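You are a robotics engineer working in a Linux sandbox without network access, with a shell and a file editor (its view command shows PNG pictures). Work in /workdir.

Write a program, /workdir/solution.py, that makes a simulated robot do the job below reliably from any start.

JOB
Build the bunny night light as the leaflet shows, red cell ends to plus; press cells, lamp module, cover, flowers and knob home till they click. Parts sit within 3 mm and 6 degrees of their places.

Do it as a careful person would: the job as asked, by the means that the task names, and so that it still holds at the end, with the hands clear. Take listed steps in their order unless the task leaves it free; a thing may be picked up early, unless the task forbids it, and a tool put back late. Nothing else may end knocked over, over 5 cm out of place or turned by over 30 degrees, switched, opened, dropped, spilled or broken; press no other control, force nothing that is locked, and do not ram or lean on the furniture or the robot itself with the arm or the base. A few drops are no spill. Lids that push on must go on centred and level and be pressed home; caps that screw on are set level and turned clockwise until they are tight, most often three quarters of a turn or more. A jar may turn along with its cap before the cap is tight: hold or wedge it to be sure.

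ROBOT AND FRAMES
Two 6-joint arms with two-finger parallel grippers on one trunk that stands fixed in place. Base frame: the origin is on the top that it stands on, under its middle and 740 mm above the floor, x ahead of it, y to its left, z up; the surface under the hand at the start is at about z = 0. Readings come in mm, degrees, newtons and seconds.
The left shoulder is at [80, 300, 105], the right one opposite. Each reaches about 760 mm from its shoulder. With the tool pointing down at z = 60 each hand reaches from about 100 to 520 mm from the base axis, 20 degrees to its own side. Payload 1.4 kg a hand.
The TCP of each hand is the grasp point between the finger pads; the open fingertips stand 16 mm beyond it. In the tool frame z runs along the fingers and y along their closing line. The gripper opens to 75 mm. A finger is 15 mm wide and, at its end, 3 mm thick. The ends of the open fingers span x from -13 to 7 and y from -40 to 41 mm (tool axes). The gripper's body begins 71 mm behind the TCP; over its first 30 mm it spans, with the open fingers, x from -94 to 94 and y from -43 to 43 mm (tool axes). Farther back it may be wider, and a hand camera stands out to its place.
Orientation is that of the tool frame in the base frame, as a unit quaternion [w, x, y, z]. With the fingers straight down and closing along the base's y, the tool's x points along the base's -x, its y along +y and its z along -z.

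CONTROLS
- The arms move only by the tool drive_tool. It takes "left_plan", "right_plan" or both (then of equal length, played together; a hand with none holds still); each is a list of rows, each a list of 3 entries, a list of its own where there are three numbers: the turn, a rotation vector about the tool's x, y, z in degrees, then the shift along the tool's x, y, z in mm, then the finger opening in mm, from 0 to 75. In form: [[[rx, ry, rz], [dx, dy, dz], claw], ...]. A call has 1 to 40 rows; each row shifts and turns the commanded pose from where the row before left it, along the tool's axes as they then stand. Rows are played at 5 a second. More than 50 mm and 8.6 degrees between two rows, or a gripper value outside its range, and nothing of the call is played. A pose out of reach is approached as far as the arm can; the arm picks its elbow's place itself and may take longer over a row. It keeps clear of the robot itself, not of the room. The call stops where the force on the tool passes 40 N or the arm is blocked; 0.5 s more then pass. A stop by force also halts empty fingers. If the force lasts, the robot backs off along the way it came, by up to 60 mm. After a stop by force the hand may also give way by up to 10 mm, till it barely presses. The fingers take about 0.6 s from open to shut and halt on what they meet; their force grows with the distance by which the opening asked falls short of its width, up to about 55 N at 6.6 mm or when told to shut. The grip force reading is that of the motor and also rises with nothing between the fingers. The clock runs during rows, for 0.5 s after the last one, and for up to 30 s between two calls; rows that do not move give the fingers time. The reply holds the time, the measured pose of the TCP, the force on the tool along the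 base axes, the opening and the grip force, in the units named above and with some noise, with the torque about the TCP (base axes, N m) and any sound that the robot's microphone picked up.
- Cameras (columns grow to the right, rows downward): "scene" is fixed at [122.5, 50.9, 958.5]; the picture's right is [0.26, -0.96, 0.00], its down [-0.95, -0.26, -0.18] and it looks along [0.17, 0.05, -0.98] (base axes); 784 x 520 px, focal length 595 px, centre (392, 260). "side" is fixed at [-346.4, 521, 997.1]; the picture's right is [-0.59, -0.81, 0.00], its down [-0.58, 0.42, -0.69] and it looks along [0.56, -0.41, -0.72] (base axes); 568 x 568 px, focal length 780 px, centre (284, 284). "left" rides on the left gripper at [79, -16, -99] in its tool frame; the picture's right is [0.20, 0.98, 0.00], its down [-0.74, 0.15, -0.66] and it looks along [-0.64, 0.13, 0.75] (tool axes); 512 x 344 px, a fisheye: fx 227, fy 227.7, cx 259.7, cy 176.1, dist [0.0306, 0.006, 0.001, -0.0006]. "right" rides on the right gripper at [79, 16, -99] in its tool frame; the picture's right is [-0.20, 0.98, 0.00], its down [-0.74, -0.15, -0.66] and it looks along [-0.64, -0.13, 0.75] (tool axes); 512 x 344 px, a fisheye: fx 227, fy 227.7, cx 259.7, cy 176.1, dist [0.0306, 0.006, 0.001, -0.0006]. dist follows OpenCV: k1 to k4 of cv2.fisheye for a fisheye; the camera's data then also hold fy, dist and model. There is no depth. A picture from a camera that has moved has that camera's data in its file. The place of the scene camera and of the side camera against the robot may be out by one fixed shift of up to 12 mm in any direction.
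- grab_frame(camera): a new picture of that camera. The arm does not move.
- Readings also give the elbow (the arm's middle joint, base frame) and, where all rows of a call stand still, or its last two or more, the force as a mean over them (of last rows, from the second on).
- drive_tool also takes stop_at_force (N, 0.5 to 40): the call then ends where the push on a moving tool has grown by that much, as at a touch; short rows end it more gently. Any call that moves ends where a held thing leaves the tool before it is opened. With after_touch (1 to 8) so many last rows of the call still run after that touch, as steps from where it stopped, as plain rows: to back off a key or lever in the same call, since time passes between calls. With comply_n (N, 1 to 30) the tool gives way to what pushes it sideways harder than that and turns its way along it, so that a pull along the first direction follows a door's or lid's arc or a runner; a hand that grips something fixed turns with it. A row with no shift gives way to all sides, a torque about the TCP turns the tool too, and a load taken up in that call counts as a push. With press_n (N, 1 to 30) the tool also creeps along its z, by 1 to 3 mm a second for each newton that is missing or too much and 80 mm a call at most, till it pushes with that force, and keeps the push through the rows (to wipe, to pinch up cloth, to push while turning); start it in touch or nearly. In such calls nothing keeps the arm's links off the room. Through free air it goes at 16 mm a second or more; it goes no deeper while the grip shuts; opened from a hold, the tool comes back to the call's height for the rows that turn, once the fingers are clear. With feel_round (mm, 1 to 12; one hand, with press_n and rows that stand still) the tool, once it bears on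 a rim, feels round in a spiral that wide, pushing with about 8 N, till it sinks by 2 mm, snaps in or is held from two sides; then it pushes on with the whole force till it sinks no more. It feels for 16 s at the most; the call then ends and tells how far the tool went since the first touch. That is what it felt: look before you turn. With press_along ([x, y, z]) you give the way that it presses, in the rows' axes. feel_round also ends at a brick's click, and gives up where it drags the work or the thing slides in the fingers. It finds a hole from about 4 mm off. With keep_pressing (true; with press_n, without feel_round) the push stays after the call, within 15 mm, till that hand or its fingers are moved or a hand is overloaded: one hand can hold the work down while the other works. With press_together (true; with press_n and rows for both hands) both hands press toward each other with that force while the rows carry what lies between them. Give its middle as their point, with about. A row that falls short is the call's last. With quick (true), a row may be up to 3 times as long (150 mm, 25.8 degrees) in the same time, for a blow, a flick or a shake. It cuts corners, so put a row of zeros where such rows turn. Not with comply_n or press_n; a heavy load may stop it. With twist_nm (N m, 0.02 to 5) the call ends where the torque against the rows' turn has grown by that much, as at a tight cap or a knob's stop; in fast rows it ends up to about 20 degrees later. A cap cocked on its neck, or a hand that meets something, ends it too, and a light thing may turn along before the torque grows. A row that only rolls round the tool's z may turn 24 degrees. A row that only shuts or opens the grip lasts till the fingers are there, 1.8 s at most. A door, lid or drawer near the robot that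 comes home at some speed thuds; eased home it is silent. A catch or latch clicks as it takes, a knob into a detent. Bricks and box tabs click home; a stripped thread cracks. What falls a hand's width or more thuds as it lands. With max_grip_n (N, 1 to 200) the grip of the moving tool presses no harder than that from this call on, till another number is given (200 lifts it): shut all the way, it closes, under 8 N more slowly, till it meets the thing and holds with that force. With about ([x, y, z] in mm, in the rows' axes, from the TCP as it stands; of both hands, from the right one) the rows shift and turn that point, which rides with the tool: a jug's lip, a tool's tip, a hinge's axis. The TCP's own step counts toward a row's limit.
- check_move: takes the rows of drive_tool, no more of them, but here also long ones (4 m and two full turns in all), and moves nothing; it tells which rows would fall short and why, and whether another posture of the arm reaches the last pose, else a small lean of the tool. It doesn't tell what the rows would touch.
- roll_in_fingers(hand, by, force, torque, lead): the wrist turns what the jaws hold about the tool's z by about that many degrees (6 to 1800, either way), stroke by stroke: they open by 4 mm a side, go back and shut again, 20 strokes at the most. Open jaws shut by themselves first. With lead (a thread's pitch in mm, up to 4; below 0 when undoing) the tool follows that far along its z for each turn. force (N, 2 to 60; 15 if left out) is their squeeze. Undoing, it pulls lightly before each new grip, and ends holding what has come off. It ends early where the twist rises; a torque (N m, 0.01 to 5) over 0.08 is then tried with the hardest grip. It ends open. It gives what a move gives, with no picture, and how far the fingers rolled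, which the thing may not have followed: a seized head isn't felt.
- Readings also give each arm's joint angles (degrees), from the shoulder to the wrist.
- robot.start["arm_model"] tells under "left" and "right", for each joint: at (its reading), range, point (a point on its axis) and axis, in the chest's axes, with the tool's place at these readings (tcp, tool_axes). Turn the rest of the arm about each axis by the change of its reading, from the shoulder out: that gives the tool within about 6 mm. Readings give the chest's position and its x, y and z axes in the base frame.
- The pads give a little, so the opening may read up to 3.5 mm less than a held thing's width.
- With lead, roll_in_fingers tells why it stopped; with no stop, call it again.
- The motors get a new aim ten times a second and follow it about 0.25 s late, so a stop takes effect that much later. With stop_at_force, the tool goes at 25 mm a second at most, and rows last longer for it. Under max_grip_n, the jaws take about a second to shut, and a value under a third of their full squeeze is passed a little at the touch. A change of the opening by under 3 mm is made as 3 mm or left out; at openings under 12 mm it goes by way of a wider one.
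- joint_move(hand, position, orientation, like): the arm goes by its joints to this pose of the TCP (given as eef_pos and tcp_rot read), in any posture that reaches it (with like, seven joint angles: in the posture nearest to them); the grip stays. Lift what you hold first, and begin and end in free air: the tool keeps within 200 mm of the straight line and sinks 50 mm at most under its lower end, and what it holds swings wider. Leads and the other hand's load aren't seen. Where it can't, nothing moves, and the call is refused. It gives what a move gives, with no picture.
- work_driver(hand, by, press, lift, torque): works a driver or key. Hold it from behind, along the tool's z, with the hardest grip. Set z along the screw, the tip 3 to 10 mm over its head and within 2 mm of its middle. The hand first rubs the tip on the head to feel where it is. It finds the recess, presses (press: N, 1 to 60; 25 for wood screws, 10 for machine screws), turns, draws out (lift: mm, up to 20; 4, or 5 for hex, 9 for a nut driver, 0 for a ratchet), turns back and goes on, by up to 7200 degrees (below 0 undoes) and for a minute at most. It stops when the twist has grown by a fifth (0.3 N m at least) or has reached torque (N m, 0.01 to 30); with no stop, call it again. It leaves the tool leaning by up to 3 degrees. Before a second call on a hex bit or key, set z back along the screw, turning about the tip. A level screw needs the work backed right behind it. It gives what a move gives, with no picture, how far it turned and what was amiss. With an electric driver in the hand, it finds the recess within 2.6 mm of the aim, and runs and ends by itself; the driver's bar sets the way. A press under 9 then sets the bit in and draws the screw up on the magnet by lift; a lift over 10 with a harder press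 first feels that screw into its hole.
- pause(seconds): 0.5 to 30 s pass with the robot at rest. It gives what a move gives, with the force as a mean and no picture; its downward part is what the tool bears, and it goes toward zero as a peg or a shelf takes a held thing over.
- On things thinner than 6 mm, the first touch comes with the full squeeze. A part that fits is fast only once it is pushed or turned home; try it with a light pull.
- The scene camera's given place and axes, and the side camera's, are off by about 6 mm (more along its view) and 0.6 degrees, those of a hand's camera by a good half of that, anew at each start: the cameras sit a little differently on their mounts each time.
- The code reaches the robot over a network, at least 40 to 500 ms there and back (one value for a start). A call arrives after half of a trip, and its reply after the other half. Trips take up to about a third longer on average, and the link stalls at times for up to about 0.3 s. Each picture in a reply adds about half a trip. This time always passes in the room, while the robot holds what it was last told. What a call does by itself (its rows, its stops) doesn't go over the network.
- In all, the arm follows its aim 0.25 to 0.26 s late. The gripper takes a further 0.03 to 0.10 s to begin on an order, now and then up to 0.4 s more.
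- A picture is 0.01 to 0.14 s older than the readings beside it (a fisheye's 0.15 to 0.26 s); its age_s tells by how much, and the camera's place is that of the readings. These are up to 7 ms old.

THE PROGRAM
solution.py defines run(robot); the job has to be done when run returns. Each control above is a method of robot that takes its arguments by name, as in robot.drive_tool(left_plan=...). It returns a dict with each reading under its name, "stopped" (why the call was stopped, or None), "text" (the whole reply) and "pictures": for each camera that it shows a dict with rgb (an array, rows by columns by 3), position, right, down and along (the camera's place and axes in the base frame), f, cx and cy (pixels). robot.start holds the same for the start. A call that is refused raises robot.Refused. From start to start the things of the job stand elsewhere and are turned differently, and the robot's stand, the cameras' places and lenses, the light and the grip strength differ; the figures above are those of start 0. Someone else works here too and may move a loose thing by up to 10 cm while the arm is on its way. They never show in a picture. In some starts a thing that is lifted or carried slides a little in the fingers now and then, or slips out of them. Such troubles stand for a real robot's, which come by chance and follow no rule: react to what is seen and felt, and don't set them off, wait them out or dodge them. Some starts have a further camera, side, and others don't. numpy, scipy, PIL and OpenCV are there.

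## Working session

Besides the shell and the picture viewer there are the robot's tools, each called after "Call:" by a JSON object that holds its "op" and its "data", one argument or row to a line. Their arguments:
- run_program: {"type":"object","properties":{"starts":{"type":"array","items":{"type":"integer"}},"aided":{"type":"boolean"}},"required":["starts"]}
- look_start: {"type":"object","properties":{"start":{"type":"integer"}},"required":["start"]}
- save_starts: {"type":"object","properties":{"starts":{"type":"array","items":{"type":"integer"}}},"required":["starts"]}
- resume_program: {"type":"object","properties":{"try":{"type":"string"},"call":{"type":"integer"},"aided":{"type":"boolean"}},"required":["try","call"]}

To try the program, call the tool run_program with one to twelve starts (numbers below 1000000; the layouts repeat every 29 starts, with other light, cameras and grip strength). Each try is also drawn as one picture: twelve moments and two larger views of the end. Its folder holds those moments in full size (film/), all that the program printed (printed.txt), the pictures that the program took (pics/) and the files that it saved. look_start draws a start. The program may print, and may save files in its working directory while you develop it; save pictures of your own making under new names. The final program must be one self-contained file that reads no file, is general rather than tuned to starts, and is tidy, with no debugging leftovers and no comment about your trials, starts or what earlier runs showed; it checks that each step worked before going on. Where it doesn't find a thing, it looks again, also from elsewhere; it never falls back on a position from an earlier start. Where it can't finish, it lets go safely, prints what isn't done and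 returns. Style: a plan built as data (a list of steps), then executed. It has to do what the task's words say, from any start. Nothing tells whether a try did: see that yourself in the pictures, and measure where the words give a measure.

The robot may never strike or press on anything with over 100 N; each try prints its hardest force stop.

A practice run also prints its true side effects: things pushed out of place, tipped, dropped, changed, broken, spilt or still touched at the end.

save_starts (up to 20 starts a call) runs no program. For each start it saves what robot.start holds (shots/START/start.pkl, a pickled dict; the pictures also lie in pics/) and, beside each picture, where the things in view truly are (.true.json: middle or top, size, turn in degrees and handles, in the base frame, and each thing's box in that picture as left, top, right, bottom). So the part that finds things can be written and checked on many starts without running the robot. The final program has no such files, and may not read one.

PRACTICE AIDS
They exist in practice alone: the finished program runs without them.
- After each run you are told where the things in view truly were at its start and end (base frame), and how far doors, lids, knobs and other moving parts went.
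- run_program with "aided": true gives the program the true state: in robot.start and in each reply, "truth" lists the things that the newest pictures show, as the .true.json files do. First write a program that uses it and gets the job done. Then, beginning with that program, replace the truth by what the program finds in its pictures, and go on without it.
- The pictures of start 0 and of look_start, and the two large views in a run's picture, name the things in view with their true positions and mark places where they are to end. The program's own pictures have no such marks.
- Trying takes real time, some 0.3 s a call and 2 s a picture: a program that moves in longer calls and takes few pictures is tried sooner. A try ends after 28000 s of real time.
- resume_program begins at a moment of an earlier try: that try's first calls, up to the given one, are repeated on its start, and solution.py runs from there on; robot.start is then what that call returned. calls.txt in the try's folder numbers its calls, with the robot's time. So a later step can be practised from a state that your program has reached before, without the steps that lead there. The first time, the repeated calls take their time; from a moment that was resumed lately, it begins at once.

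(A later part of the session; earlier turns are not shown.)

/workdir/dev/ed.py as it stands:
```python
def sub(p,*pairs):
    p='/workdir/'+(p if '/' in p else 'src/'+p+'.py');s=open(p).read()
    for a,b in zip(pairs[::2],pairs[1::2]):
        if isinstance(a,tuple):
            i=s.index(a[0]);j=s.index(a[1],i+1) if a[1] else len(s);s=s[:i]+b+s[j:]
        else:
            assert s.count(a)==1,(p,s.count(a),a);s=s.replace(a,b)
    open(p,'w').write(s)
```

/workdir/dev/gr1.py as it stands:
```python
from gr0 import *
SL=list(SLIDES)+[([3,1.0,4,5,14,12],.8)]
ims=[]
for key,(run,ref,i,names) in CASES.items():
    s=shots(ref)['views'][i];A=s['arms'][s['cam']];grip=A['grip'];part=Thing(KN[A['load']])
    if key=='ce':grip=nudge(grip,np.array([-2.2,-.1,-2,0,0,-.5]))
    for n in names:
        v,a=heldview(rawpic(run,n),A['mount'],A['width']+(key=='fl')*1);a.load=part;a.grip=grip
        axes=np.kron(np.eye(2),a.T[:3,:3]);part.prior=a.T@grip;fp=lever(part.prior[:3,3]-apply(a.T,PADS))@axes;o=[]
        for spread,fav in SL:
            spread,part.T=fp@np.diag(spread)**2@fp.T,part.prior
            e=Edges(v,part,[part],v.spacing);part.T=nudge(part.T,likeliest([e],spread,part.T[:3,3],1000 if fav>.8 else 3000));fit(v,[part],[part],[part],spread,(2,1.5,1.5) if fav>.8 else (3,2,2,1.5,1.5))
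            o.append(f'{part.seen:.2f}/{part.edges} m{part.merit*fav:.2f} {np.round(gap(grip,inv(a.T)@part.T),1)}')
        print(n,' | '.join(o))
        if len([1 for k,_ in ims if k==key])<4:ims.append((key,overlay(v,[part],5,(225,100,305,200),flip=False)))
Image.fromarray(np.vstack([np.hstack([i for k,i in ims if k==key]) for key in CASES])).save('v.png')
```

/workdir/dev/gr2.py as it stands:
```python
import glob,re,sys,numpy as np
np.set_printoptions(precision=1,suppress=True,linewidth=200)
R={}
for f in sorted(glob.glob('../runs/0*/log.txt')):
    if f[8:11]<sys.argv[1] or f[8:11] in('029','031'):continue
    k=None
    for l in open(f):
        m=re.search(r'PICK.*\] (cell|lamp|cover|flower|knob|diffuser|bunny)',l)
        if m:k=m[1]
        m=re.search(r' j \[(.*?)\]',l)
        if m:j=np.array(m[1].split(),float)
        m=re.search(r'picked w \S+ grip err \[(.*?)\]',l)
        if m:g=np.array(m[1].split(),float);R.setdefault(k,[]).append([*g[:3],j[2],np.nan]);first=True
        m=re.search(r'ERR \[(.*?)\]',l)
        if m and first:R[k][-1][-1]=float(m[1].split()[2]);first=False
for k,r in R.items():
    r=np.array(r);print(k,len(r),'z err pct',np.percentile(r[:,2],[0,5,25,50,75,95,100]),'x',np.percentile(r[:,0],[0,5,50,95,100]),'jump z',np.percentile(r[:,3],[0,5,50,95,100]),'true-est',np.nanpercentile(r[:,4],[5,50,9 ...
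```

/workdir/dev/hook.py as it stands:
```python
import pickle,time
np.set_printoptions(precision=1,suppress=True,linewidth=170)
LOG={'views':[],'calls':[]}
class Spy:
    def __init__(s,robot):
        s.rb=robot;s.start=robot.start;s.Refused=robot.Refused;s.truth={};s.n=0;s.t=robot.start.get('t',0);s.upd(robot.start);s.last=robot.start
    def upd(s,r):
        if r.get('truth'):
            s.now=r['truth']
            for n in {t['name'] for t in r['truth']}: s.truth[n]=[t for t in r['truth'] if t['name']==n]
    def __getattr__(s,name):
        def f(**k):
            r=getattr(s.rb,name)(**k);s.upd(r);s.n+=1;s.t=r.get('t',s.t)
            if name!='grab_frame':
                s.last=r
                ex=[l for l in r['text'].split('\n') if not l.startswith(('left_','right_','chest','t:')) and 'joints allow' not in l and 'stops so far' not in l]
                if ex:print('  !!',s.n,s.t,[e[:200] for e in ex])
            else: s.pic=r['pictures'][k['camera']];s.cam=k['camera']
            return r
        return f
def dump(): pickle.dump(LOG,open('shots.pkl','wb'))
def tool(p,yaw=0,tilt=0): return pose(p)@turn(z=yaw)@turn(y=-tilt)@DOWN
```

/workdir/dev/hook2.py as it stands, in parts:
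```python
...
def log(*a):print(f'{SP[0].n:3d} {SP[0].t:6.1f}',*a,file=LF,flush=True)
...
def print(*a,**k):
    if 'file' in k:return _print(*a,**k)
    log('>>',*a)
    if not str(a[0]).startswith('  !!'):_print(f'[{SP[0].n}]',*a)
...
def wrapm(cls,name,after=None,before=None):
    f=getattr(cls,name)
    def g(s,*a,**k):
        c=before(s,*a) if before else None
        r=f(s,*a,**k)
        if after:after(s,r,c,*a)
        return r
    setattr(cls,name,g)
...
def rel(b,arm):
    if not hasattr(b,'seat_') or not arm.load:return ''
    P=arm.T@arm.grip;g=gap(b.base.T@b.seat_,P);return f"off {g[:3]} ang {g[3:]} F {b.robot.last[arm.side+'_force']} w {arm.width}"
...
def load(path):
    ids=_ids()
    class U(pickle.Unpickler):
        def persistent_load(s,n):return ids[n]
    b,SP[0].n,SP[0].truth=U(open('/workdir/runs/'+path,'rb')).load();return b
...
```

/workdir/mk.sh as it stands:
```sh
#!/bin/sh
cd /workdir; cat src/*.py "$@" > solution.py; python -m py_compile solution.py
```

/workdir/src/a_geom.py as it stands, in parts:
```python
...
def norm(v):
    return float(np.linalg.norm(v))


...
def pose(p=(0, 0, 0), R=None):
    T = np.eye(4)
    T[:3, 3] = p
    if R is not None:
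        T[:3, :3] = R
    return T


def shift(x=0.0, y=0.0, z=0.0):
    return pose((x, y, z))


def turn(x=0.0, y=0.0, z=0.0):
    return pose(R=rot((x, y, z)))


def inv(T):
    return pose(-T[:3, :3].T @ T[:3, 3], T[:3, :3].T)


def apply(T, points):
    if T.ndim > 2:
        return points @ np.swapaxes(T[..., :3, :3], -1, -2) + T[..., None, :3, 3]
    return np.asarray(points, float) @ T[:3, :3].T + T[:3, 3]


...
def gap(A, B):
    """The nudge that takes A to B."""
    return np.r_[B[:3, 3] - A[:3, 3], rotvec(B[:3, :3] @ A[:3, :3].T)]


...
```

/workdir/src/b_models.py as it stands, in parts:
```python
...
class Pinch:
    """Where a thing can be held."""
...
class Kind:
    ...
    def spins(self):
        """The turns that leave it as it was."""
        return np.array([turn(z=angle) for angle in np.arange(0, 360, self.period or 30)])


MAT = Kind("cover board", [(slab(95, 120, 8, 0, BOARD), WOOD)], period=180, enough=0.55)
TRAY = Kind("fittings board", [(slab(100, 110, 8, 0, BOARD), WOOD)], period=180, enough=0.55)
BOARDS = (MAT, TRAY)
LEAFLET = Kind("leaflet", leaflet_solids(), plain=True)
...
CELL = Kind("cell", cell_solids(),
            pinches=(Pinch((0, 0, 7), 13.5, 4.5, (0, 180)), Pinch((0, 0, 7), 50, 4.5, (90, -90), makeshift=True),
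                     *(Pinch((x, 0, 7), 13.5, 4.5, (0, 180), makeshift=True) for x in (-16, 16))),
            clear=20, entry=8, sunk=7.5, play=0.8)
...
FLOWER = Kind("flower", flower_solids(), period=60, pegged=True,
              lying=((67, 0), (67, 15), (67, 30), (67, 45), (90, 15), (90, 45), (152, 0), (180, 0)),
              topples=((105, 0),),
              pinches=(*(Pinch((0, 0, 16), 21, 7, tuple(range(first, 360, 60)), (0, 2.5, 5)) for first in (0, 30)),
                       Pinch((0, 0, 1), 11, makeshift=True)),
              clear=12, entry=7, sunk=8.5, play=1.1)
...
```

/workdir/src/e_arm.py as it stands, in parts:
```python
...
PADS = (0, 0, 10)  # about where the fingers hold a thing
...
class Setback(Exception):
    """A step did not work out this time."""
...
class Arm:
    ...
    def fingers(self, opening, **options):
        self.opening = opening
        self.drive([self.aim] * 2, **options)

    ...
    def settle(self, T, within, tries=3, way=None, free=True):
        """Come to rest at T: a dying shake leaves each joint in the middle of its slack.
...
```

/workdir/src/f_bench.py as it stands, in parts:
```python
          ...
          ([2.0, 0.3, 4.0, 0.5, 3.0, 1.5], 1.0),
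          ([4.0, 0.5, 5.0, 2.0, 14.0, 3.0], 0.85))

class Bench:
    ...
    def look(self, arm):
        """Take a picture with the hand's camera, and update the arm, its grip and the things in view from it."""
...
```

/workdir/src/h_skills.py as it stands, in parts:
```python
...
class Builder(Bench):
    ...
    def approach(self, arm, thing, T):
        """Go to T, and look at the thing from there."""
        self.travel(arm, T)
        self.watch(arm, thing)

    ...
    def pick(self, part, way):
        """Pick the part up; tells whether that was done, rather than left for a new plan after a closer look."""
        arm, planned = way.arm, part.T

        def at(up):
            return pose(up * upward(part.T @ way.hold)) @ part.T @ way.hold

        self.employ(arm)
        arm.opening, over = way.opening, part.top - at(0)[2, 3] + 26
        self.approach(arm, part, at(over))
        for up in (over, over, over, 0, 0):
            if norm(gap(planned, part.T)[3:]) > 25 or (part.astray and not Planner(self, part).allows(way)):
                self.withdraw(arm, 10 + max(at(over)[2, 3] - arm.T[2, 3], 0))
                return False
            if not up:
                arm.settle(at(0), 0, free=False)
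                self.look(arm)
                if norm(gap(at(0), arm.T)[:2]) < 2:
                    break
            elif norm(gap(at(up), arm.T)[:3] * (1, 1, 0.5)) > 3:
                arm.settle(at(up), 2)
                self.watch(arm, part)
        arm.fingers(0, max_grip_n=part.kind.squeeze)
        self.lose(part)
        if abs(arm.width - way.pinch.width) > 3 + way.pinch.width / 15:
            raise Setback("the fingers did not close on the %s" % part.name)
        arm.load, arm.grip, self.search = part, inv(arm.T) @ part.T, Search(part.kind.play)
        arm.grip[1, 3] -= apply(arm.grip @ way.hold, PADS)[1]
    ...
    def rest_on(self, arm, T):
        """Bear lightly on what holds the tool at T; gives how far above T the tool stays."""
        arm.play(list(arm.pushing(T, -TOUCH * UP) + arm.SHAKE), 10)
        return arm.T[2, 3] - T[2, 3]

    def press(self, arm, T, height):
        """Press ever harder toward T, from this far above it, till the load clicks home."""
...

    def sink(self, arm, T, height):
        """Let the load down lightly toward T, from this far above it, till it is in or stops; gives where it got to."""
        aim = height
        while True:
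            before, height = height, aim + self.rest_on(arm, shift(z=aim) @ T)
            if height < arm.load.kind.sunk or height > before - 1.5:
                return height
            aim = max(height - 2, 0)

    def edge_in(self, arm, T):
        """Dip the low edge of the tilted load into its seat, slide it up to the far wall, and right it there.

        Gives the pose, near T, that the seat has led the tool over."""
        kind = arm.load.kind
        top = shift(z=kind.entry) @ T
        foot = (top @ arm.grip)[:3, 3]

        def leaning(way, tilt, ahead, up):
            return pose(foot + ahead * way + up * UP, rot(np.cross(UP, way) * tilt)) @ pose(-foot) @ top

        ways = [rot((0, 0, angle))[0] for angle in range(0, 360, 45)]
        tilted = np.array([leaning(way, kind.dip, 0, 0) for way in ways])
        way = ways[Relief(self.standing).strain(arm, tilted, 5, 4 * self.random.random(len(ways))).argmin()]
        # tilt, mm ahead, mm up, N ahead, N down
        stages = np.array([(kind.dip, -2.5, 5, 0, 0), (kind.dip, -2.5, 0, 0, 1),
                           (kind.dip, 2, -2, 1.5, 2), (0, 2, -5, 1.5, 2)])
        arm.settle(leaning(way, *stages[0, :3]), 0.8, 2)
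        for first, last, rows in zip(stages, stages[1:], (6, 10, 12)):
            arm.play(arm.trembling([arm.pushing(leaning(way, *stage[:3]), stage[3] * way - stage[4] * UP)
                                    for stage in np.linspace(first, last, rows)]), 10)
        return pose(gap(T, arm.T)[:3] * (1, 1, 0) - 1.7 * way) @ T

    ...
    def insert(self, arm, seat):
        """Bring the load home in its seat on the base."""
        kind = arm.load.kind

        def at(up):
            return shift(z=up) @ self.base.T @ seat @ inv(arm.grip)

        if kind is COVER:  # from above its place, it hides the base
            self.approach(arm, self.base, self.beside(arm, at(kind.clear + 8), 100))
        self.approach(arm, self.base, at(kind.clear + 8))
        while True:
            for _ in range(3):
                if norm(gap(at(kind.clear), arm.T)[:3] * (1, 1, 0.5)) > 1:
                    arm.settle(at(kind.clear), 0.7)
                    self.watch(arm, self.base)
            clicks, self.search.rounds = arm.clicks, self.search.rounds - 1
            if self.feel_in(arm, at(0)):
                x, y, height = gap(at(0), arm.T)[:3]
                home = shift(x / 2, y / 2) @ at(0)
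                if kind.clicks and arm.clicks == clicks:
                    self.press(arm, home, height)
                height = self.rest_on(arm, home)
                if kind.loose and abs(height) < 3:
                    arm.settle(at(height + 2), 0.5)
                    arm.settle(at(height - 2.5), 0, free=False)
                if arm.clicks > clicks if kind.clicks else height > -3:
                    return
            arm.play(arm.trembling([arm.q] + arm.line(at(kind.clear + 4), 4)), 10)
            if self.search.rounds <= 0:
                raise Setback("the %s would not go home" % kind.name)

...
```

```bash
cd /workdir/dev && ./q <<'E'
import pickle,numpy as np
np.set_printoptions(precision=1,suppress=True,linewidth=220)
R=pickle.load(open('gr3_0.pkl','rb'))+pickle.load(open('gr3_1.pkl','rb'))
print(len(R))
F=[1.25,1,.85,.8]
by={}
for run,i,k,o in R:
    if len(o)<4:continue
    m=[x[2]*f*x[3] for x,f in zip(o,F)]
    by.setdefault(k,[]).append((o[0][0],m[3]/max(max(m[:3]),1e-6)))
    if np.argmax(m)==3 or (m[3]>.85*max(m[:3]) and o[3][4]>1):print(run,i,k,' | '.join(f'{x[0]:.2f}/{x[1]} m{mm:.2f}' for x,mm in zip(o,m)),o[3][5],round(o[3][4],1))
for k,v in by.items():
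    v=np.array(v);print(k,len(v),'seen',np.percentile(v[:,0],[0,5,25,50])*100,'ratio',np.percentile(v[:,1],[50,95,100])*100)
E
```

```text
568
030_start136 33 knob 0.71/41 m1.73 | 0.91/43 m1.89 | 0.91/44 m1.62 | 0.95/44 m1.61 [ 0.6 -0.2 -1.   1.5 -4.3 -1.3] 1.7
030_start136 34 knob 0.73/41 m1.81 | 0.81/43 m1.66 | 0.91/44 m1.62 | 0.95/43 m1.60 [ 0.7 -0.2 -1.4  1.7 -5.1 -2.1] 2.2
030_start143 33 flower 0.39/66 m0.00 | 0.39/69 m0.00 | 0.45/67 m0.00 | 0.45/64 m0.71 [ 0.1  0.4 -0.1 -1.9 -0.2 -2.5] 0.5
032_start149 75 bunny 0.58/144 m1.74 | 0.66/147 m1.65 | 0.69/149 m1.48 | 0.82/146 m1.71 [ 0.4  0.6  3.2 -3.3 -0.   1.5] 3.0
032_start158 34 knob 0.72/40 m1.78 | 0.80/45 m1.64 | 0.96/45 m1.72 | 0.91/45 m1.53 [-0.6 -0.2 -1.4  1.4 -4.9  1.4] 1.6
033_start174 40 knob 0.74/46 m1.87 | 0.89/46 m1.87 | 0.89/46 m1.59 | 0.95/44 m1.61 [ 0.8  0.1 -1.9  1.  -5.4 -2. ] 2.5
033_start176 46 bunny 0.57/68 m1.49 | 0.62/68 m1.30 | 0.68/68 m1.24 | 0.85/65 m1.51 [1.7 0.  0.1 1.3 5.9 3.5] 4.0
036_start229 39 knob 0.74/42 m1.83 | 0.74/43 m1.49 | 0.93/45 m1.68 | 0.95/44 m1.61 [ 1.3  0.  -2.5  1.  -5.6  1.6] 3.3
036_start229 40 knob 0.76/42 m1.90 | 0.89/45 m1.86 | 0.98/43 m1.75 | 0.98/41 m1.63 [ 1.1  0.  -2.3  1.4 -5.8 -2. ] 3.1
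030_start135 36 knob 0.76/46 m1.94 | 0.76/46 m1.55 | 0.90/48 m1.62 | 0.98/46 m1.68 [ 0.1 -0.  -1.9  1.5 -5.9  0.8] 2.3
032_start156 62 bunny 0.58/105 m1.65 | 0.66/104 m1.55 | 0.77/107 m1.57 | 0.79/102 m1.53 [ 0.2  1.4  0.1 -0.8 -0.1  0.7] 1.1
033_start156 46 bunny 0.57/104 m1.60 | 0.54/104 m1.20 | 0.73/104 m1.48 | 0.77/102 m1.48 [-0.6  1.6  0.3 -1.  -0.1  0.8] 1.3
033_start175 38 knob 0.73/41 m1.81 | 0.85/41 m1.74 | 0.86/43 m1.51 | 0.95/42 m1.59 [ 0.5 -0.2 -1.   0.2 -3.2  0.3] 1.5
033_start177 35 knob 0.72/46 m1.80 | 0.87/46 m1.82 | 0.88/48 m1.57 | 0.92/48 m1.56 [ 0.7 -0.1 -1.6  1.2 -4.9  1.5] 2.2
cell 100 seen [64.8 73.2 78.5 80.6] ratio [61.7 70.9 79.9]
lamp module 56 seen [46.2 54.5 61.8 65.9] ratio [63.8 71.8 83.1]
cover 73 seen [61.6 79.3 85.2 87.8] ratio [64.  65.6 67.3]
flower 166 seen [39.4 50.9 61.4 73.3] ratio [      64.9       76.8 71086578.3]
knob 55 seen [43.9 67.3 73.8 77.5] ratio [77.6 87.  88.8]
diffuser 52 seen [83.3 85.7 92.9 97.6] ratio [64.6 71.7 77. ]
bunny 66 seen [41.2 57.4 72.2 76.7] ratio [ 68.1  89.8 101.1]
```

```bash
cd /workdir/dev && python gr1.py | cut -c1-260
```

```text
139_left 0.23/75 m0.50 [ 0.1  0.   0.  -0.   0.   0. ] | 0.30/80 m0.57 [ 2.3  0.1  3.5  0.   0.1 -0.1] | 0.43/75 m0.73 [ 3.2  0.3 -1.4  0.  -7.2 -0.5] | 0.78/74 m1.41 [  0.8   0.8  -2.4   1.  -15.1 -15.3]
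142_left 0.20/75 m0.43 [ 0.2 -0.   0.1 -0.   0.   0. ] | 0.23/79 m0.41 [2.4 0.1 3.5 0.  0.  0. ] | 0.32/75 m0.51 [ 3.7  0.3 -0.5  0.  -4.3  0.5] | 0.85/78 m1.56 [  1.7   0.6  -4.2   0.6 -15.8 -15.6]
144_left 0.21/76 m0.46 [ 0.2 -0.   0.1  0.   0.   0. ] | 0.35/78 m0.67 [ 0.8  0.   3.8 -0.  -1.3  0.1] | 0.38/72 m0.62 [ 3.1  0.3 -1.  -0.3 -5.  -0.4] | 0.83/72 m1.51 [  1.2   0.5  -4.6   1.  -17.4 -14.3]
147_left 0.19/75 m0.40 [ 0.1  0.   0.   0.   0.  -0. ] | 0.37/81 m0.73 [ 3.7  0.2  1.1 -0.1  0.3  0. ] | 0.34/73 m0.55 [ 2.5  0.2 -0.   0.1 -5.  -0.7] | 0.89/74 m1.65 [  1.    0.4  -4.5   1.4 -17.9 -14.5]
157_left 0.18/76 m0.39 [ 0.2  0.   0.1  0.   0.  -0. ] | 0.35/81 m0.67 [ 2.5  0.1  1.9 -0.  -1.   0.2] | 0.37/75 m0.62 [ 2.9  0.2 -0.5  0.  -4.9 -0.6] | 0.88/75 m1.63 [  1.2   0.5  -4.4   0.8 -17.3 -14.5]
168_left 0.17/76 m0.36 [ 0.1  0.   0.  -0.   0.  -0. ] | 0.35/77 m0.68 [ 1.1  0.1  2.9 -0.  -1.2  0.2] | 0.38/81 m0.65 [ 3.1  0.2 -0.9  0.1 -4.7 -1.3] | 0.86/73 m1.58 [  1.5   0.3  -4.5   1.5 -16.5 -14.9]
043_left 0.80/49 m2.07 [ 0.   0.  -0.   0.   0.   0.1] | 0.81/52 m1.71 [ 0.5  0.  -0.8 -0.   1.1  0. ] | 0.67/51 m1.15 [ 0.1 -0.  -0.4 -0.  -0.3 -0.2] | 0.71/52 m1.17 [ 0.8 -0.2 -1.  -0.1  1.3 -0.1]
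047_left 0.80/49 m2.07 [ 0.1  0.  -0.  -0.   0.   0.1] | 0.26/57 m0.45 [ 2.5  0.1  2.9  0.  -0.5  0.5] | 0.58/55 m0.99 [  3.    0.   -1.7  -0.1 -10.3   0.9] | 0.60/58 m0.98 [  2.8  -0.2  -1.3  -0.3 -10.2   3.2]
049_left 0.82/49 m2.13 [ 0.1  0.  -0.  -0.   0.   0.1] | 0.42/57 m0.80 [ 2.8  0.   5.1  0.  -2.1  0.2] | 0.47/55 m0.77 [ 4.7  0.  -0.6 -0.  -4.4 -0.1] | 0.48/56 m0.75 [ 3.8  0.7  0.8  0.4 -5.3 -2.8]
064_left 0.82/50 m2.15 [ 0. -0.  0. -0.  0. -0.] | 0.84/49 m1.76 [ 0.1 -0.  -0.  -0.   0.1 -0. ] | 0.80/49 m1.41 [ 0.3 -0.1 -0.2 -0.   0.4 -0.1] | 0.75/48 m1.23 [ 0.3 -0.2 -0.3 -0.   0.5  0. ]
069_left 0.84/49 m2.20 [ 0.   0.  -0.   0.   0.   0.1] | 0.30/56 m0.53 [4.3 0.1 4.4 0.  0.2 0.5] | 0.45/53 m0.73 [ -1.3   0.1  -1.4  -0.1 -15.2   0.9] | 0.58/52 m0.91 [ -1.3  -0.2  -0.4  -0.2 -11.4   2.2]
072_left 0.82/49 m2.13 [ 0.1  0.  -0.  -0.   0.   0.1] | 0.38/58 m0.70 [ 2.8  0.1  3.7  0.  -2.6  0.5] | 0.55/58 m0.94 [ 4.5 -0.  -2.2 -0.1 -6.8  0.3] | 0.56/59 m0.90 [ 4.4 -0.1 -2.3 -0.6 -7.1  1. ]
086_left 0.82/50 m2.15 [-0.  -0.   0.  -0.  -0.  -0.1] | 0.80/51 m1.69 [-0.1 -0.1  0.  -0.  -0.3 -0.1] | 0.81/48 m1.44 [-0.  -0.1 -0.  -0.1 -0.2  0. ] | 0.82/51 m1.39 [ 0.  -0.1 -0.2 -0.3  0.   0. ]
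091_left 0.86/49 m2.26 [-0.   0.  -0.1  0.   0.   0.1] | 0.37/57 m0.68 [ 3.9  0.1  5.2  0.  -0.1  0.3] | 0.79/53 m1.42 [ 0.4 -0.  -0.5 -0.   1.1 -0. ] | 0.87/53 m1.49 [ 1.1 -0.1 -1.4 -0.3  2.6 -0.1]
106_left 0.80/50 m2.09 [-0.  -0.1  0.  -0.  -0.  -0.1] | 0.85/54 m1.83 [-0.2 -0.1  0.3 -0.  -0.4 -0. ] | 0.67/54 m1.16 [ 2.4  0.1 -1.9  0.1  7.8  1.2] | 0.80/56 m1.38 [ 0.1  0.5 -0.4 -0.1  0.7  2.7]
111_left 0.84/49 m2.20 [ 0.   0.1 -0.1  0.   0.   0.1] | 0.21/57 m0.35 [ 3.1  0.   5.8 -0.  -0.7 -0.1] | 0.54/50 m0.89 [-1.2  0.   0.3 -0.1 -6.5  0.9] | 0.52/56 m0.81 [ -1.2  -0.2  -0.4  -0.1 -10.8   4.4]
113_left 0.82/49 m2.13 [ 0.1  0.  -0.1  0.   0.   0.1] | 0.38/56 m0.69 [ 2.7  0.   4.7 -0.  -2.3  0.1] | 0.58/57 m0.99 [ 4.7 -0.  -2.3 -0.1 -6.7  0.4] | 0.52/54 m0.81 [ -1.   -0.1  -0.8  -0.  -11.6   4. ]
```

```bash
cd /workdir/dev && python gr2.py 026; grep -n -A8 "PICK" ../runs/039_start222/log.txt | head -50
```

```text
cell 66 z err pct [-1.4 -0.9 -0.3  0.2  0.9  2.2  4.2] x [-1.7 -1.1  0.   1.1  1.2] jump z [-0.5 -0.3 -0.1  0.3  0.4] true-est [-1.  -0.5  0.4]
lamp 38 z err pct [-1.2 -0.7 -0.4 -0.2  0.2  0.9  1.3] x [-2.4 -1.3 -0.3  0.9  1.8] jump z [-0.7 -0.4 -0.1  0.2  0.2] true-est [-0.2  0.4  1.3]
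cover 38 z err pct [-0.8 -0.5 -0.3  0.1  0.8  1.6  3.1] x [-1.6 -1.1  0.5  1.5  1.9] jump z [-0.6 -0.4  0.1  0.4  0.8] true-est [-0.5  0.7  2. ]
flower 112 z err pct [-2.5 -1.2 -0.5  0.6  1.3  2.7  5.7] x [-2.2 -1.4  0.   1.6  2.2] jump z [-1.1 -0.4  0.1  0.4  1.1] true-est [-0.6  0.9  1.8]
knob 39 z err pct [-1.5 -1.1 -0.3  0.2  1.1  2.6  8.5] x [-4.5 -1.4 -0.2  1.1  1.9] jump z [-0.2 -0.1  0.   0.7  0.8] true-est [0.  0.8 4.5]
diffuser 33 z err pct [-1.9 -0.6 -0.1  0.2  0.5  1.   1.8] x [-1.  -0.7  0.   1.4  2. ] jump z [-0.4 -0.2  0.   0.3  0.4] true-est [-0.3  0.5  2.6]
bunny 51 z err pct [-2.4 -0.7 -0.2  0.3  1.1  1.9  3.3] x [-1.8 -0.9  0.5  1.8  2.6] jump z [-1.  -0.8 -0.1  0.5  0.7] true-est [-0.4  0.3  1.5]
16:  3    7.5 PICK left effort 9 tool [-0. -0. -1.] cell [281.5 -58.   16. ] y-84 t0 TRUE [269 -58  16] y-83 t0
17-  6   31.1   look#1 l j [ 8.  -4.7 -1.3] fitt99 base100 cell40 cell66 lamp62 flow81 flow79 knob93 
18-  6   31.1   find cell [276.8 -57.1  16. ] y-84 t0 TRUE [269 -58  16] y-83 t0 seen 0.56
19-  8   34.6   look#2 l j [-0.   0.2 -0.1] fitt99 base99 cell63 cell77 lamp62 flow79 flow69 knob95 
20- 10   37.9   look#3 l j [0.7 0.4 0.1] fitt100 base96 cell58 cell71 flow81 flow78 knob100 
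21- 12   40.8   picked w 12.9 grip err [ 0.6 -0.  -0.9  0.   0.1  0.2]
22- 12   40.8 INSERT base [286.1  91.8  29. ] y-80 t0 TRUE [279  92  29] y-80 t0
23- 14   46.5   look#4 l j [-1.1 -0.3  2.8] fitt95 base93 | held 0.66/56 ERR [-1.3  0.4  0.2] y0 t1/2
24- 16   49.6   look#5 l j [0.4 0.3 0.1] fitt98 base91 | held 0.84/57 ERR [-1.5  0.2  0.7] y-0 t0/2
--
33: 28   74.4 PICK left effort 11 tool [-0.  0. -1.] cell [318.6 -52.8  16. ] y-84 t0 TRUE [314 -53  16] y-84 t0
34- 30   79.3   look#8 l j [ 0.9  0.2 -0.2] fitt100 base99 cell63 flow86 flow84 knob90 
35- 32   82.6   look#9 l j [-0.4  0.2 -0.3] fitt99 base99 cell73 flow81 flow85 knob93 
36- 34   85.5   picked w 13.6 grip err [ 0.7  0.   0.1 -0.2  0.   0.3]
37- 34   85.5 INSERT base [283.5  91.5  29. ] y-80 t0 TRUE [279  92  29] y-80 t0
38- 36   90.9   look#10 l j [-0.1  0.   0.4] fitt92 base88 | held 0.62/58 ERR [ 0.1  0.7 -0.7] y0 t1/1
39- 40   99.0   look#11 l j [ 0.4  0.1 -0.3] fitt76 base87 | held 0.58/60 ERR [ 0.2  0.2 -0.5] y-0 t0/1
40- 43  107.5   rest -2.3 off [-0.8 -0.3  5.7] ang [ 0.1  0.2 -0.1] F [0.8, -0.3, -0.6] w 12.9
41- 45  111.8 >>   !! 45 111.8 ['heard: snap']
--
46: 48  116.9 PICK right effort 5 tool [ 0.  0. -1.] lamp module [ 299.  -151.9   25. ] y96 t0 TRUE [ 295 -150   25] y-83 t0
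47- 52  135.1   look#12 r j [3.6 0.2 1.7] fitt86 mat100 base87 lamp90 flow95 flow87 flow90 diff87 knob66 
48- 54  138.3   look#13 r j [-0.  -0.4  0.1] fitt86 mat93 base61 lamp91 flow98 flow85 flow93 diff89 knob82 
49- 56  141.9   look#14 r j [ 0.4 -0.2 -0.2] fitt90 mat100 lamp81 flow94 flow93 flow88 diff97 knob71 
50- 58  144.6   picked w 15.0 grip err [-0.3 -0.1 -0.6  0.2 -0.1 -0.1]
51- 58  144.6 INSERT base [281.8  91.6  29. ] y-80 t0 TRUE [279  92  29] y-80 t0
52- 61  154.5   look#15 r j [-1.6  1.1 -2. ] fitt100 mat89 base90 | held 0.81/81 ERR [ 0.2 -0.1  0.4] y-0 t0/0
53- 65  162.5   look#16 r j [ 0.3 -0.2 -0.2] fitt100 mat76 base88 | held 0.89/79 ERR [-0.3 -0.7  0.4] y0 t0/1
54- 68  168.1   look#17 r j [ 1.2 -0.5 -0.2] fitt98 mat88 base88 | held 0.85/82 ERR [-0.6 -0.   0.4] y0 t0/0
--
62: 80  197.3 PICK left effort 6 tool [ 0.  0. -1.] cover [357.2 401.2  32. ] y-94 t0 TRUE [352 401  32] y-94 t0
63- 83  209.6   look#19 l j [1.7 1.3 1.6] mat100 cove95 bunn11 
64- 85  212.5   look#20 l j [ 0.3  0.4 -0.1] mat100 cove93 bunn8 
65- 87  215.7   look#21 l j [ 0.3 -0.2  0. ] mat99 cove92 bunn21 
66- 89  218.4   picked w 38.3 grip err [-0.6 -0.1  1.3  0.1  0.   0. ]
67- 89  218.4 INSERT base [280.1  91.4  29. ] y-80 t0 TRUE [279  91  29] y-80 t0
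68- 91  226.2   look#22 l j [-0.6  0.7  0.6] fitt100 mat89 base78 | held 0.85/355 ERR [-0.7  0.4  1.9] y0 t1/1
69- 93  231.4   look#23 l j [ 0.3 -0.2  0.1] fitt61 mat94 flow85 | held 0.83/357 ERR [0.1 0.2 0.2] y-0 t1/1
70- 95  234.6   look#24 l j [ 0.1 -0.1 -0.1] fitt62 mat90 flow81 | held 0.85/356 ERR [0.5 0.7 0.5] y-0 t1/1
--
77:102  253.2 PICK right effort 22 tool [ 0.  0. -1.] flower [ 434.4 -145.5   16. ] y37 t0 TRUE [ 433 -145   16] y-83 t0
78-105  267.1   look#25 r j [ 0.8 -0.2  1.1] fitt84 mat100 base81 flow85 flow93 diff95 knob81 
79-107  270.3   look#26 r j [-0.2 -0.4 -0.2] fitt93 mat100 base81 flow88 diff74 knob85 
80-109  273.0   picked w 21.1 grip err [ 0.3 -0.  -0.9  0.1  0.2  0.3]
81-109  273.0 INSERT base [280.2  91.4  29. ] y-80 t0 TRUE [279  92  29] y-80 t0
82-111  280.9   look#27 r j [ 0.3  0.8 -1.3] fitt100 mat95 base68 bunn18 | held 0.96/74 ERR [-0.4 -0.1  0.9] y-0 t0/1
83-113  284.1   look#28 r j [-0.8 -0.4 -0.2] fitt86 mat97 base67 bunn19 | held 0.93/76 ERR [-0.3  0.6  1.8] y-0 t0/1
84-117  292.2   look#29 r j [ 0.4 -0.4  0.1] fitt100 mat93 base71 bunn18 | held 0.92/76 ERR [0.2 0.4 0.9] y-0 t0/0
85-121  300.3   look#30 r j [ 0.2 -0.3  0. ] fitt100 mat97 base68 bunn22 | held 0.91/76 ERR [-0.2  0.7  1.3] y-0 t0/1
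--
```

```bash
cd /workdir/dev && ls -t *.py | head -8; cat $(ls -t e*.py | head -1); cat ../runs/042_start222/printed.txt | head -40
```

```text
gr3.py
gr2.py
gr1.py
gr0.py
pure_v1.py
hook2.py
grip1.py
bun1.py
PLAN=[PLAN[k] for k in (2,3,4,5,7,8,9)];ATTEMPTS=6
_perf=Builder.perform
def _perform(b,step):
    if not _perf(b,step):
        print('GAVE UP',step.name);b.finish()
        if step.kind is COVER or b.busy.load:return False
    return True
Builder.perform=_perform
start [246.6, 89.9, 34.6] [-0.1, 0.5, 3.4] 12.9  [([249.0, 87.0, 27.0], 6)]
open [246.2, 90.3, 34.8] [-0.1, 0.0, 1.1] 18.9  [([249.0, 86.0, 27.0], 6)]
up [246.3, 90.2, 38.6] [0.0, 0.8, -1.1] 18.9  [([249.0, 86.0, 27.0], 6)]
shut [246.5, 90.3, 39.3] [-1.2, 1.2, 0.2] 12.9  [([248.0, 86.0, 27.0], 5)]
down [246.3, 89.8, 37.0] [-0.5, -0.3, 10.2] 12.9 SNAP [([248.0, 86.0, 26.0], 5)]
```

```bash
cd /workdir && cat src/g_ways.py
```

```text
# ----------------------------------------------------------------------------
# Planning: which arm takes a thing, and how it holds it.
# ----------------------------------------------------------------------------

LEANS = ((0, 10, -10), (20, 30, -20), (40, 50, -30, -40), (45, 55, 60, -45, -50, -60))  # the easy ones first
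SLANTS = (*range(30, 61, 3), *range(-30, -61, -3))  # with these, a thing can be held both lying and standing
TIPS = [turn(x=tilt) for tilt in (18, -18, 24, -24)]  # from these, a thing tips onto its foot by itself
FIXTURES = Shape([(rod(52, 0, 45), None), (rod(30, 0, 400), None)]  # the camera's post
                 + [(rod(38, 0, 135, 62, y), None) for y in (300, -300)])  # and the shoulders


class Relief:
    """A map of the heights of all that stands on the table."""
    CELL = 1.5

    def __init__(self, things):
        grid = np.dstack(np.mgrid[AREA[0, 0]:AREA[1, 0]:self.CELL, AREA[0, 1]:AREA[1, 1]:self.CELL])
        self.heights, self.widened = np.zeros(grid.shape[:2], np.float32), {}
        for shape, T in [(FIXTURES, np.eye(4))] + [(thing.shape, thing.T) for thing in things]:
            points = apply(T, shape.points)[:, :2]
            near = ((grid >= points.min(0)) & (grid <= points.max(0))).all(-1)
            self.heights[near] = np.maximum(self.heights[near], shape.from_above(T, grid[near])[0])

    def above(self, points, margin):
        """How high these points lie over the highest ground within the margin."""
        if margin not in self.widened:
            self.widened[margin] = cv2.dilate(self.heights, disc(round(margin / self.CELL)))
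        cells = (points[..., 1::-1] - AREA[0, ::-1]) / self.CELL
        return points[..., 2] - sample(self.widened[margin], cells, cv2.INTER_NEAREST)[..., 0]

    def cramp(self, T, opening):
        """How cramped the fingers are with the tool at each of these poses; inf where they have no room."""
        room, beside = (self.above(apply(T, finger_points(opening)), margin).min(-1) for margin in (1.5, 4.5))
        return np.where(room > 1, 12 * (beside < 0) + 2 * np.maximum(3 - room, 0), np.inf)

    def strain(self, arm, T, lift, effort):
        """Adds to each effort how hard it is to have the tool at that pose and to lift it; inf where it can't."""
        free = (effort < np.inf) & (self.above(apply(T, arm.palm), 12).min(-1) > 3) & (T[..., 2, 2] < -0.3)
        effort, T = np.where(free, effort, np.inf), T[free]
        if free.any():
            low = arm.exact(T)
            margins = arm.chain.margin(low), arm.chain.margin(arm.exact(shift(z=lift) @ T, np.nan_to_num(low)))
            total = (0.5 * np.degrees(np.arccos(np.clip(-T[:, 2, 2], -1, 1)))
                     + 0.4 * np.maximum(15 - margins[0], 0) + np.maximum(6 - margins[1], 0)
                     + np.maximum(low[:, 2] - 140, 0) + np.maximum(70 - low[:, 2], 0) ** 2 / 25)
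            joints = arm.chain.frames(np.nan_to_num(low))[1]
            links = np.linspace(joints[:, 2:-1], joints[:, 3:], 6)
            upper = np.linspace(joints[:, 1:2], joints[:, 2:3], 10)
            palm, other_shoulder = apply(T, arm.palm), arm.chain.points[0, :2] * (1, -1)
            clear = ((self.above(links, 35).min((0, 2)) > 50) & (np.linalg.norm(palm - upper, axis=-1).min((0, 2)) > 52)
                     & (np.linalg.norm(links[..., :2], axis=-1).min((0, 2)) > 95)
                     & (np.linalg.norm(links[..., :2] - other_shoulder, axis=-1).min((0, 2)) > 170)
                     & (np.linalg.norm(palm[..., :2] - other_shoulder, axis=-1).min(1) > 125))
            effort[free] += np.where((margins[0] > 4) & (margins[1] > -4) & clear, total, np.inf)
        return effort


@dataclass
class Way:
    """One way to take a thing somewhere."""
    effort: float
    arm: Arm = None
    pinch: Pinch = None
    opening: float = None
    hold: np.ndarray = None  # the tool's pose in the thing's frame
    spin: np.ndarray = None  # the turn with which the thing goes into its place


def righted(thing, T):
    """The pose that a thing takes when it is let go at T."""
    ups = np.vstack([(rest @ thing.kind.spins)[:, 2, :3] for rest in thing.rests()]) @ T[:3, :3].T
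    up = ups[ups[:, 2].argmax()]
    edge = min(apply(T, thing.outer), key=lambda point: point[2])
    return pose(edge, rot(unit(np.cross(up, UP)) * np.degrees(np.arccos(min(up[2], 1))))) @ pose(-edge) @ T


class Planner:
    """Finds ways to move one thing. `whim` is the size of a random part of each effort, so that new attempts differ."""

    def __init__(self, bench, thing, whim=0.0):
        self.bench, self.thing, self.kind, self.random, self.whim = bench, thing, thing.kind, bench.random, whim
        self.before = Relief(bench.standing)
        self.after = Relief([other for other in bench.standing if other is not thing])

    def ways(self, arm, pinch, start, goal, holds, favours):
        """The best of these holds for taking the thing from `start` to `goal`; either may be left open."""
        effort, cramps = favours + self.whim * self.random.random(len(holds)), np.zeros((1, len(holds)))
        if start is not None:
            relief = self.before if start is self.thing.T else self.after
            cramps = np.array([relief.cramp(start @ holds, opening) + 6 * k
                               for k, opening in enumerate(pinch.openings)])
            effort = relief.strain(arm, start @ holds, 20, effort + cramps.min(0))
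        good = effort < np.inf
        if not good.any():
            return Way(np.inf)
        holds, effort, openings = holds[good], effort[good, None], np.array(pinch.openings)[cramps.argmin(0)[good]]
        if goal is not None:
            ends = goal @ self.kind.spins @ holds[:, None]
            effort = self.after.strain(arm, ends, self.kind.clear, effort + self.after.cramp(ends, pinch.openings[1]))
        effort += self.whim * self.random.random(effort.shape)
        i, j = np.unravel_index(effort.argmin(), effort.shape)
        return Way(effort[i, j], arm, pinch, openings[i], holds[i], self.kind.spins[j])

    def onward(self, arm, goal):
        """The easiest way to take the thing to a pose as the arm holds it now."""
        return self.ways(arm, Pinch(PADS, round(arm.width)), None, goal, inv(arm.grip)[None], 0)

    def best(self, start, goal, batches=None, makeshifts=False):
        """The easiest way to take the thing from one pose to another, with either arm."""
        way = Way(np.inf)
        for leans in batches or ([{*SLANTS, *range(-180, 180, 10)}] if fallen(start) else LEANS):
            for pinch in (pinch for pinch in self.kind.pinches if makeshifts or not pinch.makeshift):
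                options = list(itertools.product(pinch.rises, pinch.sides, leans))
                holds = np.array([pinch.hold(*option) for option in options])
                favours = 2.0 * np.array(options)[:, 0] + 8 * (pinch is not self.kind.pinches[0])
                for arm in self.bench.arms.values():
                    other = self.ways(arm, pinch, start, goal, holds, favours + 4 * (arm is not self.bench.busy))
                    way = min(way, other, key=lambda way: way.effort)
            if way.effort < 25 + self.whim:
                break
        return way

    def clearings(self, tilts):
        """Random poses, each with one of these tilts, at which the thing can be left on the table or on a board."""
        for _ in range(int(25 * self.thing.radius) + 500):
            T = shift(*self.random.uniform((210, -380), (450, 380))) @ turn(z=self.random.uniform(0, 360))
            level, tilt = float(self.bench.levels(T[:3, 3])), tilts[self.random.integers(len(tilts))]
            tilted = apply(tilt, self.thing.outer)
            under = apply(shift(z=level) @ T, np.linspace(0, np.vstack([self.thing.outer, tilted]) * (1, 1, 0), 6))
            if (level <= BOARD and self.after.above(under, 15).min() > -1.5 and self.after.above(under, 0).max() < 1.5
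                    and not any(tray.covers(under).any() for tray in self.bench.all(TRAY))):  # it is full of holes
                yield shift(z=level - tilted[:, 2].min()) @ T @ tilt

    def lay_by(self, arm):
        """A spot on or just over which the arm can leave the thing, if there is one."""
        lying = [[rest] for rest in self.thing.rests() if 35 < tilt_of(rest) < 135]
        for drop, tilts in itertools.product((0, 8), lying if self.kind.pegged else [[np.eye(4)], TIPS] + lying):
            for spot in self.clearings(tilts):
                way = self.onward(arm, shift(z=drop) @ spot)
                if way.effort < np.inf:
                    return shift(z=drop) @ spot @ way.spin
        return None

    def allows(self, way):
        """Whether the thing can still be picked up in this way."""
        T = self.thing.T @ way.hold[None]
        cramp = self.before.cramp(shift(z=2) @ T, way.opening)
        return self.before.strain(way.arm, shift(z=1) @ T, 20, cramp)[0] < np.inf

    def stopover(self, tilts, drop, goal, batches):
        """The whole effort of setting the thing down on its way to the goal, the spot for that, and the way there."""
        thing, choices = self.thing, []
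        for spot in itertools.islice(self.clearings(tilts), 400 if self.kind.pegged else 120):
            onward = self.best(righted(thing, spot), goal, batches, makeshifts=goal is None)
            if onward.effort < np.inf:
                spot = shift(z=drop) @ spot
                way = self.best(thing.T, spot, makeshifts=True)
                if way.effort < np.inf:
                    far = norm(spot[:3, 3] - thing.T[:3, 3]) / 40
                    choices.append((way.effort + onward.effort + far + min(tilt_of(spot), 30), spot, way))
            if len(choices) >= 6:
                break
        return min(choices, key=lambda choice: choice[0], default=(np.inf, None, None))

    def detour(self, goal):
        """A stopover on the thing's foot; or else, for a fallen thing, one where it lies more handily."""
        T, options = self.thing.T, []
        if not self.kind.pegged and tilt_of(T) < 135:
            options.append((TIPS if fallen(T) else [np.eye(4)], 0, goal, LEANS[:2]))
        if fallen(T):
            same = max(self.thing.rests(), key=lambda rest: ((rest @ self.kind.spins)[:, 2, :3] @ T[2, :3]).max())
            sides = [[same] * (tilt_of(same) < 135), [turn(x=tilt) @ turn(z=roll) for tilt, roll in self.kind.topples]]
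            options += [(tilts, drop, goal if self.kind.pegged else None, [SLANTS])
                        for drop in (0, 8) for tilts in sides if tilts]
            options.append(([same], 0, None, [SLANTS]))
        if self.best(T, None, makeshifts=True).effort < np.inf:
            for option in options:
                choice = self.stopover(*option)
                if choice[0] < np.inf:
                    return choice
        return np.inf, None, None
```

```bash
cd /workdir/dev && sed 's/(3,2,2,1.5,1.5)/(2,1.5,1.5)/' gr1.py > gr1b.py && python gr1b.py | head -6 | awk -F'|' '{print $4}'; sed 's/(3,2,2,1.5,1.5)/(2,1.5,1.5)/; s/else 3000/else 1000/' gr1.py > gr1b.py && python gr1b.py | head -6 | awk -F'|' '{print $4}'; cat ../runs/038_start222/calls.txt | sed -n 36,62p | cut -c1-150
```

```text
 0.80/80 m1.47 [  0.8   0.9  -2.5   0.6 -15.3 -15.1]
 0.79/73 m1.43 [  0.6   0.5  -2.6   1.5 -15.8 -15.5]
 0.88/73 m1.61 [  1.1   0.2  -4.3   1.8 -17.3 -14.4]
 0.85/74 m1.56 [  0.7   0.6  -4.3   0.9 -18.2 -14.6]
 0.81/70 m1.46 [  1.1   0.7  -4.    0.3 -16.8 -15.6]
 0.84/73 m1.52 [  1.    0.6  -4.5   0.8 -17.9 -14.9]
 0.79/72 m1.42 [  0.6   0.9  -1.9   0.9 -14.8 -14.8]
 0.83/72 m1.51 [  0.8   0.7  -2.6   1.1 -15.5 -15.1]
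 0.84/74 m1.53 [  1.1   0.5  -4.3   1.  -17.2 -14.8]
 0.64/70 m1.10 [  1.8   1.1  -3.5  -1.3 -13.1 -15.8]
 0.84/75 m1.54 [  1.1   0.2  -4.3   2.  -17.4 -14.3]
 0.86/74 m1.59 [  1.4   0.5  -4.6   0.9 -17.1 -15.2]
36 93.2 s drive_tool
37 93.3 s grab_frame
38 96.6 s drive_tool
39 99.1 s drive_tool
40 101.5 s drive_tool
41 104.2 s drive_tool
42 105.8 s drive_tool
43 107.4 s drive_tool
44 110.7 s drive_tool
45 112.7 s drive_tool
46 115.4 s drive_tool
47 117.8 s drive_tool
48 117.9 s grab_frame
49 120.8 s drive_tool
50 123.2 s drive_tool
51 125.7 s drive_tool
52 125.8 s grab_frame
53 128.7 s drive_tool
54 131.2 s drive_tool
55 131.3 s grab_frame
56 134.6 s drive_tool
57 137.0 s drive_tool
58 139.7 s drive_tool
59 141.3 s drive_tool
60 143.0 s drive_tool
61 146.0 s drive_tool
62 148.0 s drive_tool
```

```bash
cd /workdir/dev && ./q <<'E'
from ed import *
sub('f_bench','''          ([4.0, 0.5, 5.0, 2.0, 14.0, 3.0], 0.85))''','''          ([4.0, 0.5, 5.0, 2.0, 14.0, 3.0], 0.85),
          ([3.0, 1.0, 4.0, 5.0, 14.0, 12.0], 0.7))''')
sub('b_models','''        return np.array([turn(z=angle) for angle in np.arange(0, 360, self.period or 30)])
''','''        return np.array([turn(z=angle) for angle in np.arange(0, 360, self.period or 30)])

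    def too_deep(self, grip):
        """How much farther down than they should the fingertips reach in this grip."""
        return self.pinches[0].point[2] - self.pinches[0].past - apply(inv(grip), (0, 0, 16))[2]
''')
sub('h_skills','''        arm.opening, over = way.opening, part.top - at(0)[2, 3] + 26
''','''        arm.opening, over, lag = way.opening, part.top - at(0)[2, 3] + 26, 0.0
''','''        for up in (over, over, over, 0, 0):''','''        for up in (over, over, over, 0, 0, 0):''',
'''                arm.settle(at(0), 0, free=False)
                self.look(arm)
                if norm(gap(at(0), arm.T)[:2]) < 2:
                    break
''','''                arm.settle(at(-lag), 0, free=False)
                self.look(arm)
                miss = gap(at(0), arm.T)
                if norm(miss[:2]) < 2 and abs(miss[2]) < 1.5:
                    break
                lag = np.clip(lag + 0.7 * miss[2], -3, 3)
''',
'''    def sink(self, arm, T, height):''','''    def hold_higher(self, arm, rise):
        """Leave the load standing in its seat for a moment, and take it again this much higher up."""
        before = arm.T
        arm.fingers(arm.width + 6)
        with contextlib.suppress(Stopped):
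            arm.settle(shift(z=rise) @ before, 0.6, 2)
        arm.fingers(0)
        arm.grip = pose(apply(inv(arm.T), before[:3, 3]) * (1, 0, 1)) @ arm.grip

    def sink(self, arm, T, height):''',
'''        kind = arm.load.kind

        def at(up):
            return shift(z=up) @ self.base.T @ seat @ inv(arm.grip)
''','''        kind, planned = arm.load.kind, arm.grip

        def at(up):
            return shift(z=up) @ self.base.T @ seat @ inv(arm.grip)
''',
'''        self.approach(arm, self.base, at(kind.clear + 8))
        while True:''','''        self.approach(arm, self.base, at(kind.clear + 8))
        if norm(gap(planned, arm.grip)[3:]) > 10:
            raise Setback("the %s has turned in the fingers" % kind.name)
        while True:''',
'''                    self.press(arm, home, height)
                height = self.rest_on(arm, home)
''','''                    self.press(arm, home, height)
                if kind.clicks and arm.clicks == clicks and kind.too_deep(arm.grip) > 1:
                    self.hold_higher(arm, kind.too_deep(arm.grip) + 1)
                    home = shift(x / 2, y / 2) @ at(0)
                    self.press(arm, home, 0)
                height = self.rest_on(arm, home)
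''')
E
cd /workdir; ./mk.sh dev/hook.py dev/hook2.py; awk 'length>120' src/*.py; grep -n "def apply" -A5 src/a_geom.py
```

```text
71:def apply(T, points):
72-    if T.ndim > 2:
73-        return points @ np.swapaxes(T[..., :3, :3], -1, -2) + T[..., None, :3, 3]
74-    return np.asarray(points, float) @ T[:3, :3].T + T[:3, 3]
75-
76-
```

```bash
cd /workdir && cat > dev/e14.py <<'E'
CELL.pinches=(Pinch((0,0,7),13.5,4.5,(0,180),(-3.0,)),)+CELL.pinches[1:]
PLAN=PLAN[:7]
_pk=Builder.pick
def _pick(b,part,way):
    r=_pk(b,part,way)
    if r and part.kind is FLOWER:
        s=np.random.default_rng().choice([-1,1],2)
        way.arm.grip=pose(PADS)@turn(y=12*s[0])@turn(z=14*s[1])@pose(-np.array(PADS))@way.arm.grip;log('CORRUPT',s)
    return r
Builder.pick=_pick
wrapm(Builder,'hold_higher',lambda b,r,c,arm,rise:log('  HIGHER',rise,arm.load.kind.too_deep(arm.grip),rel(b,arm)))
E
./mk.sh dev/hook.py dev/hook2.py dev/e14.py
```

```text
(no output)
```

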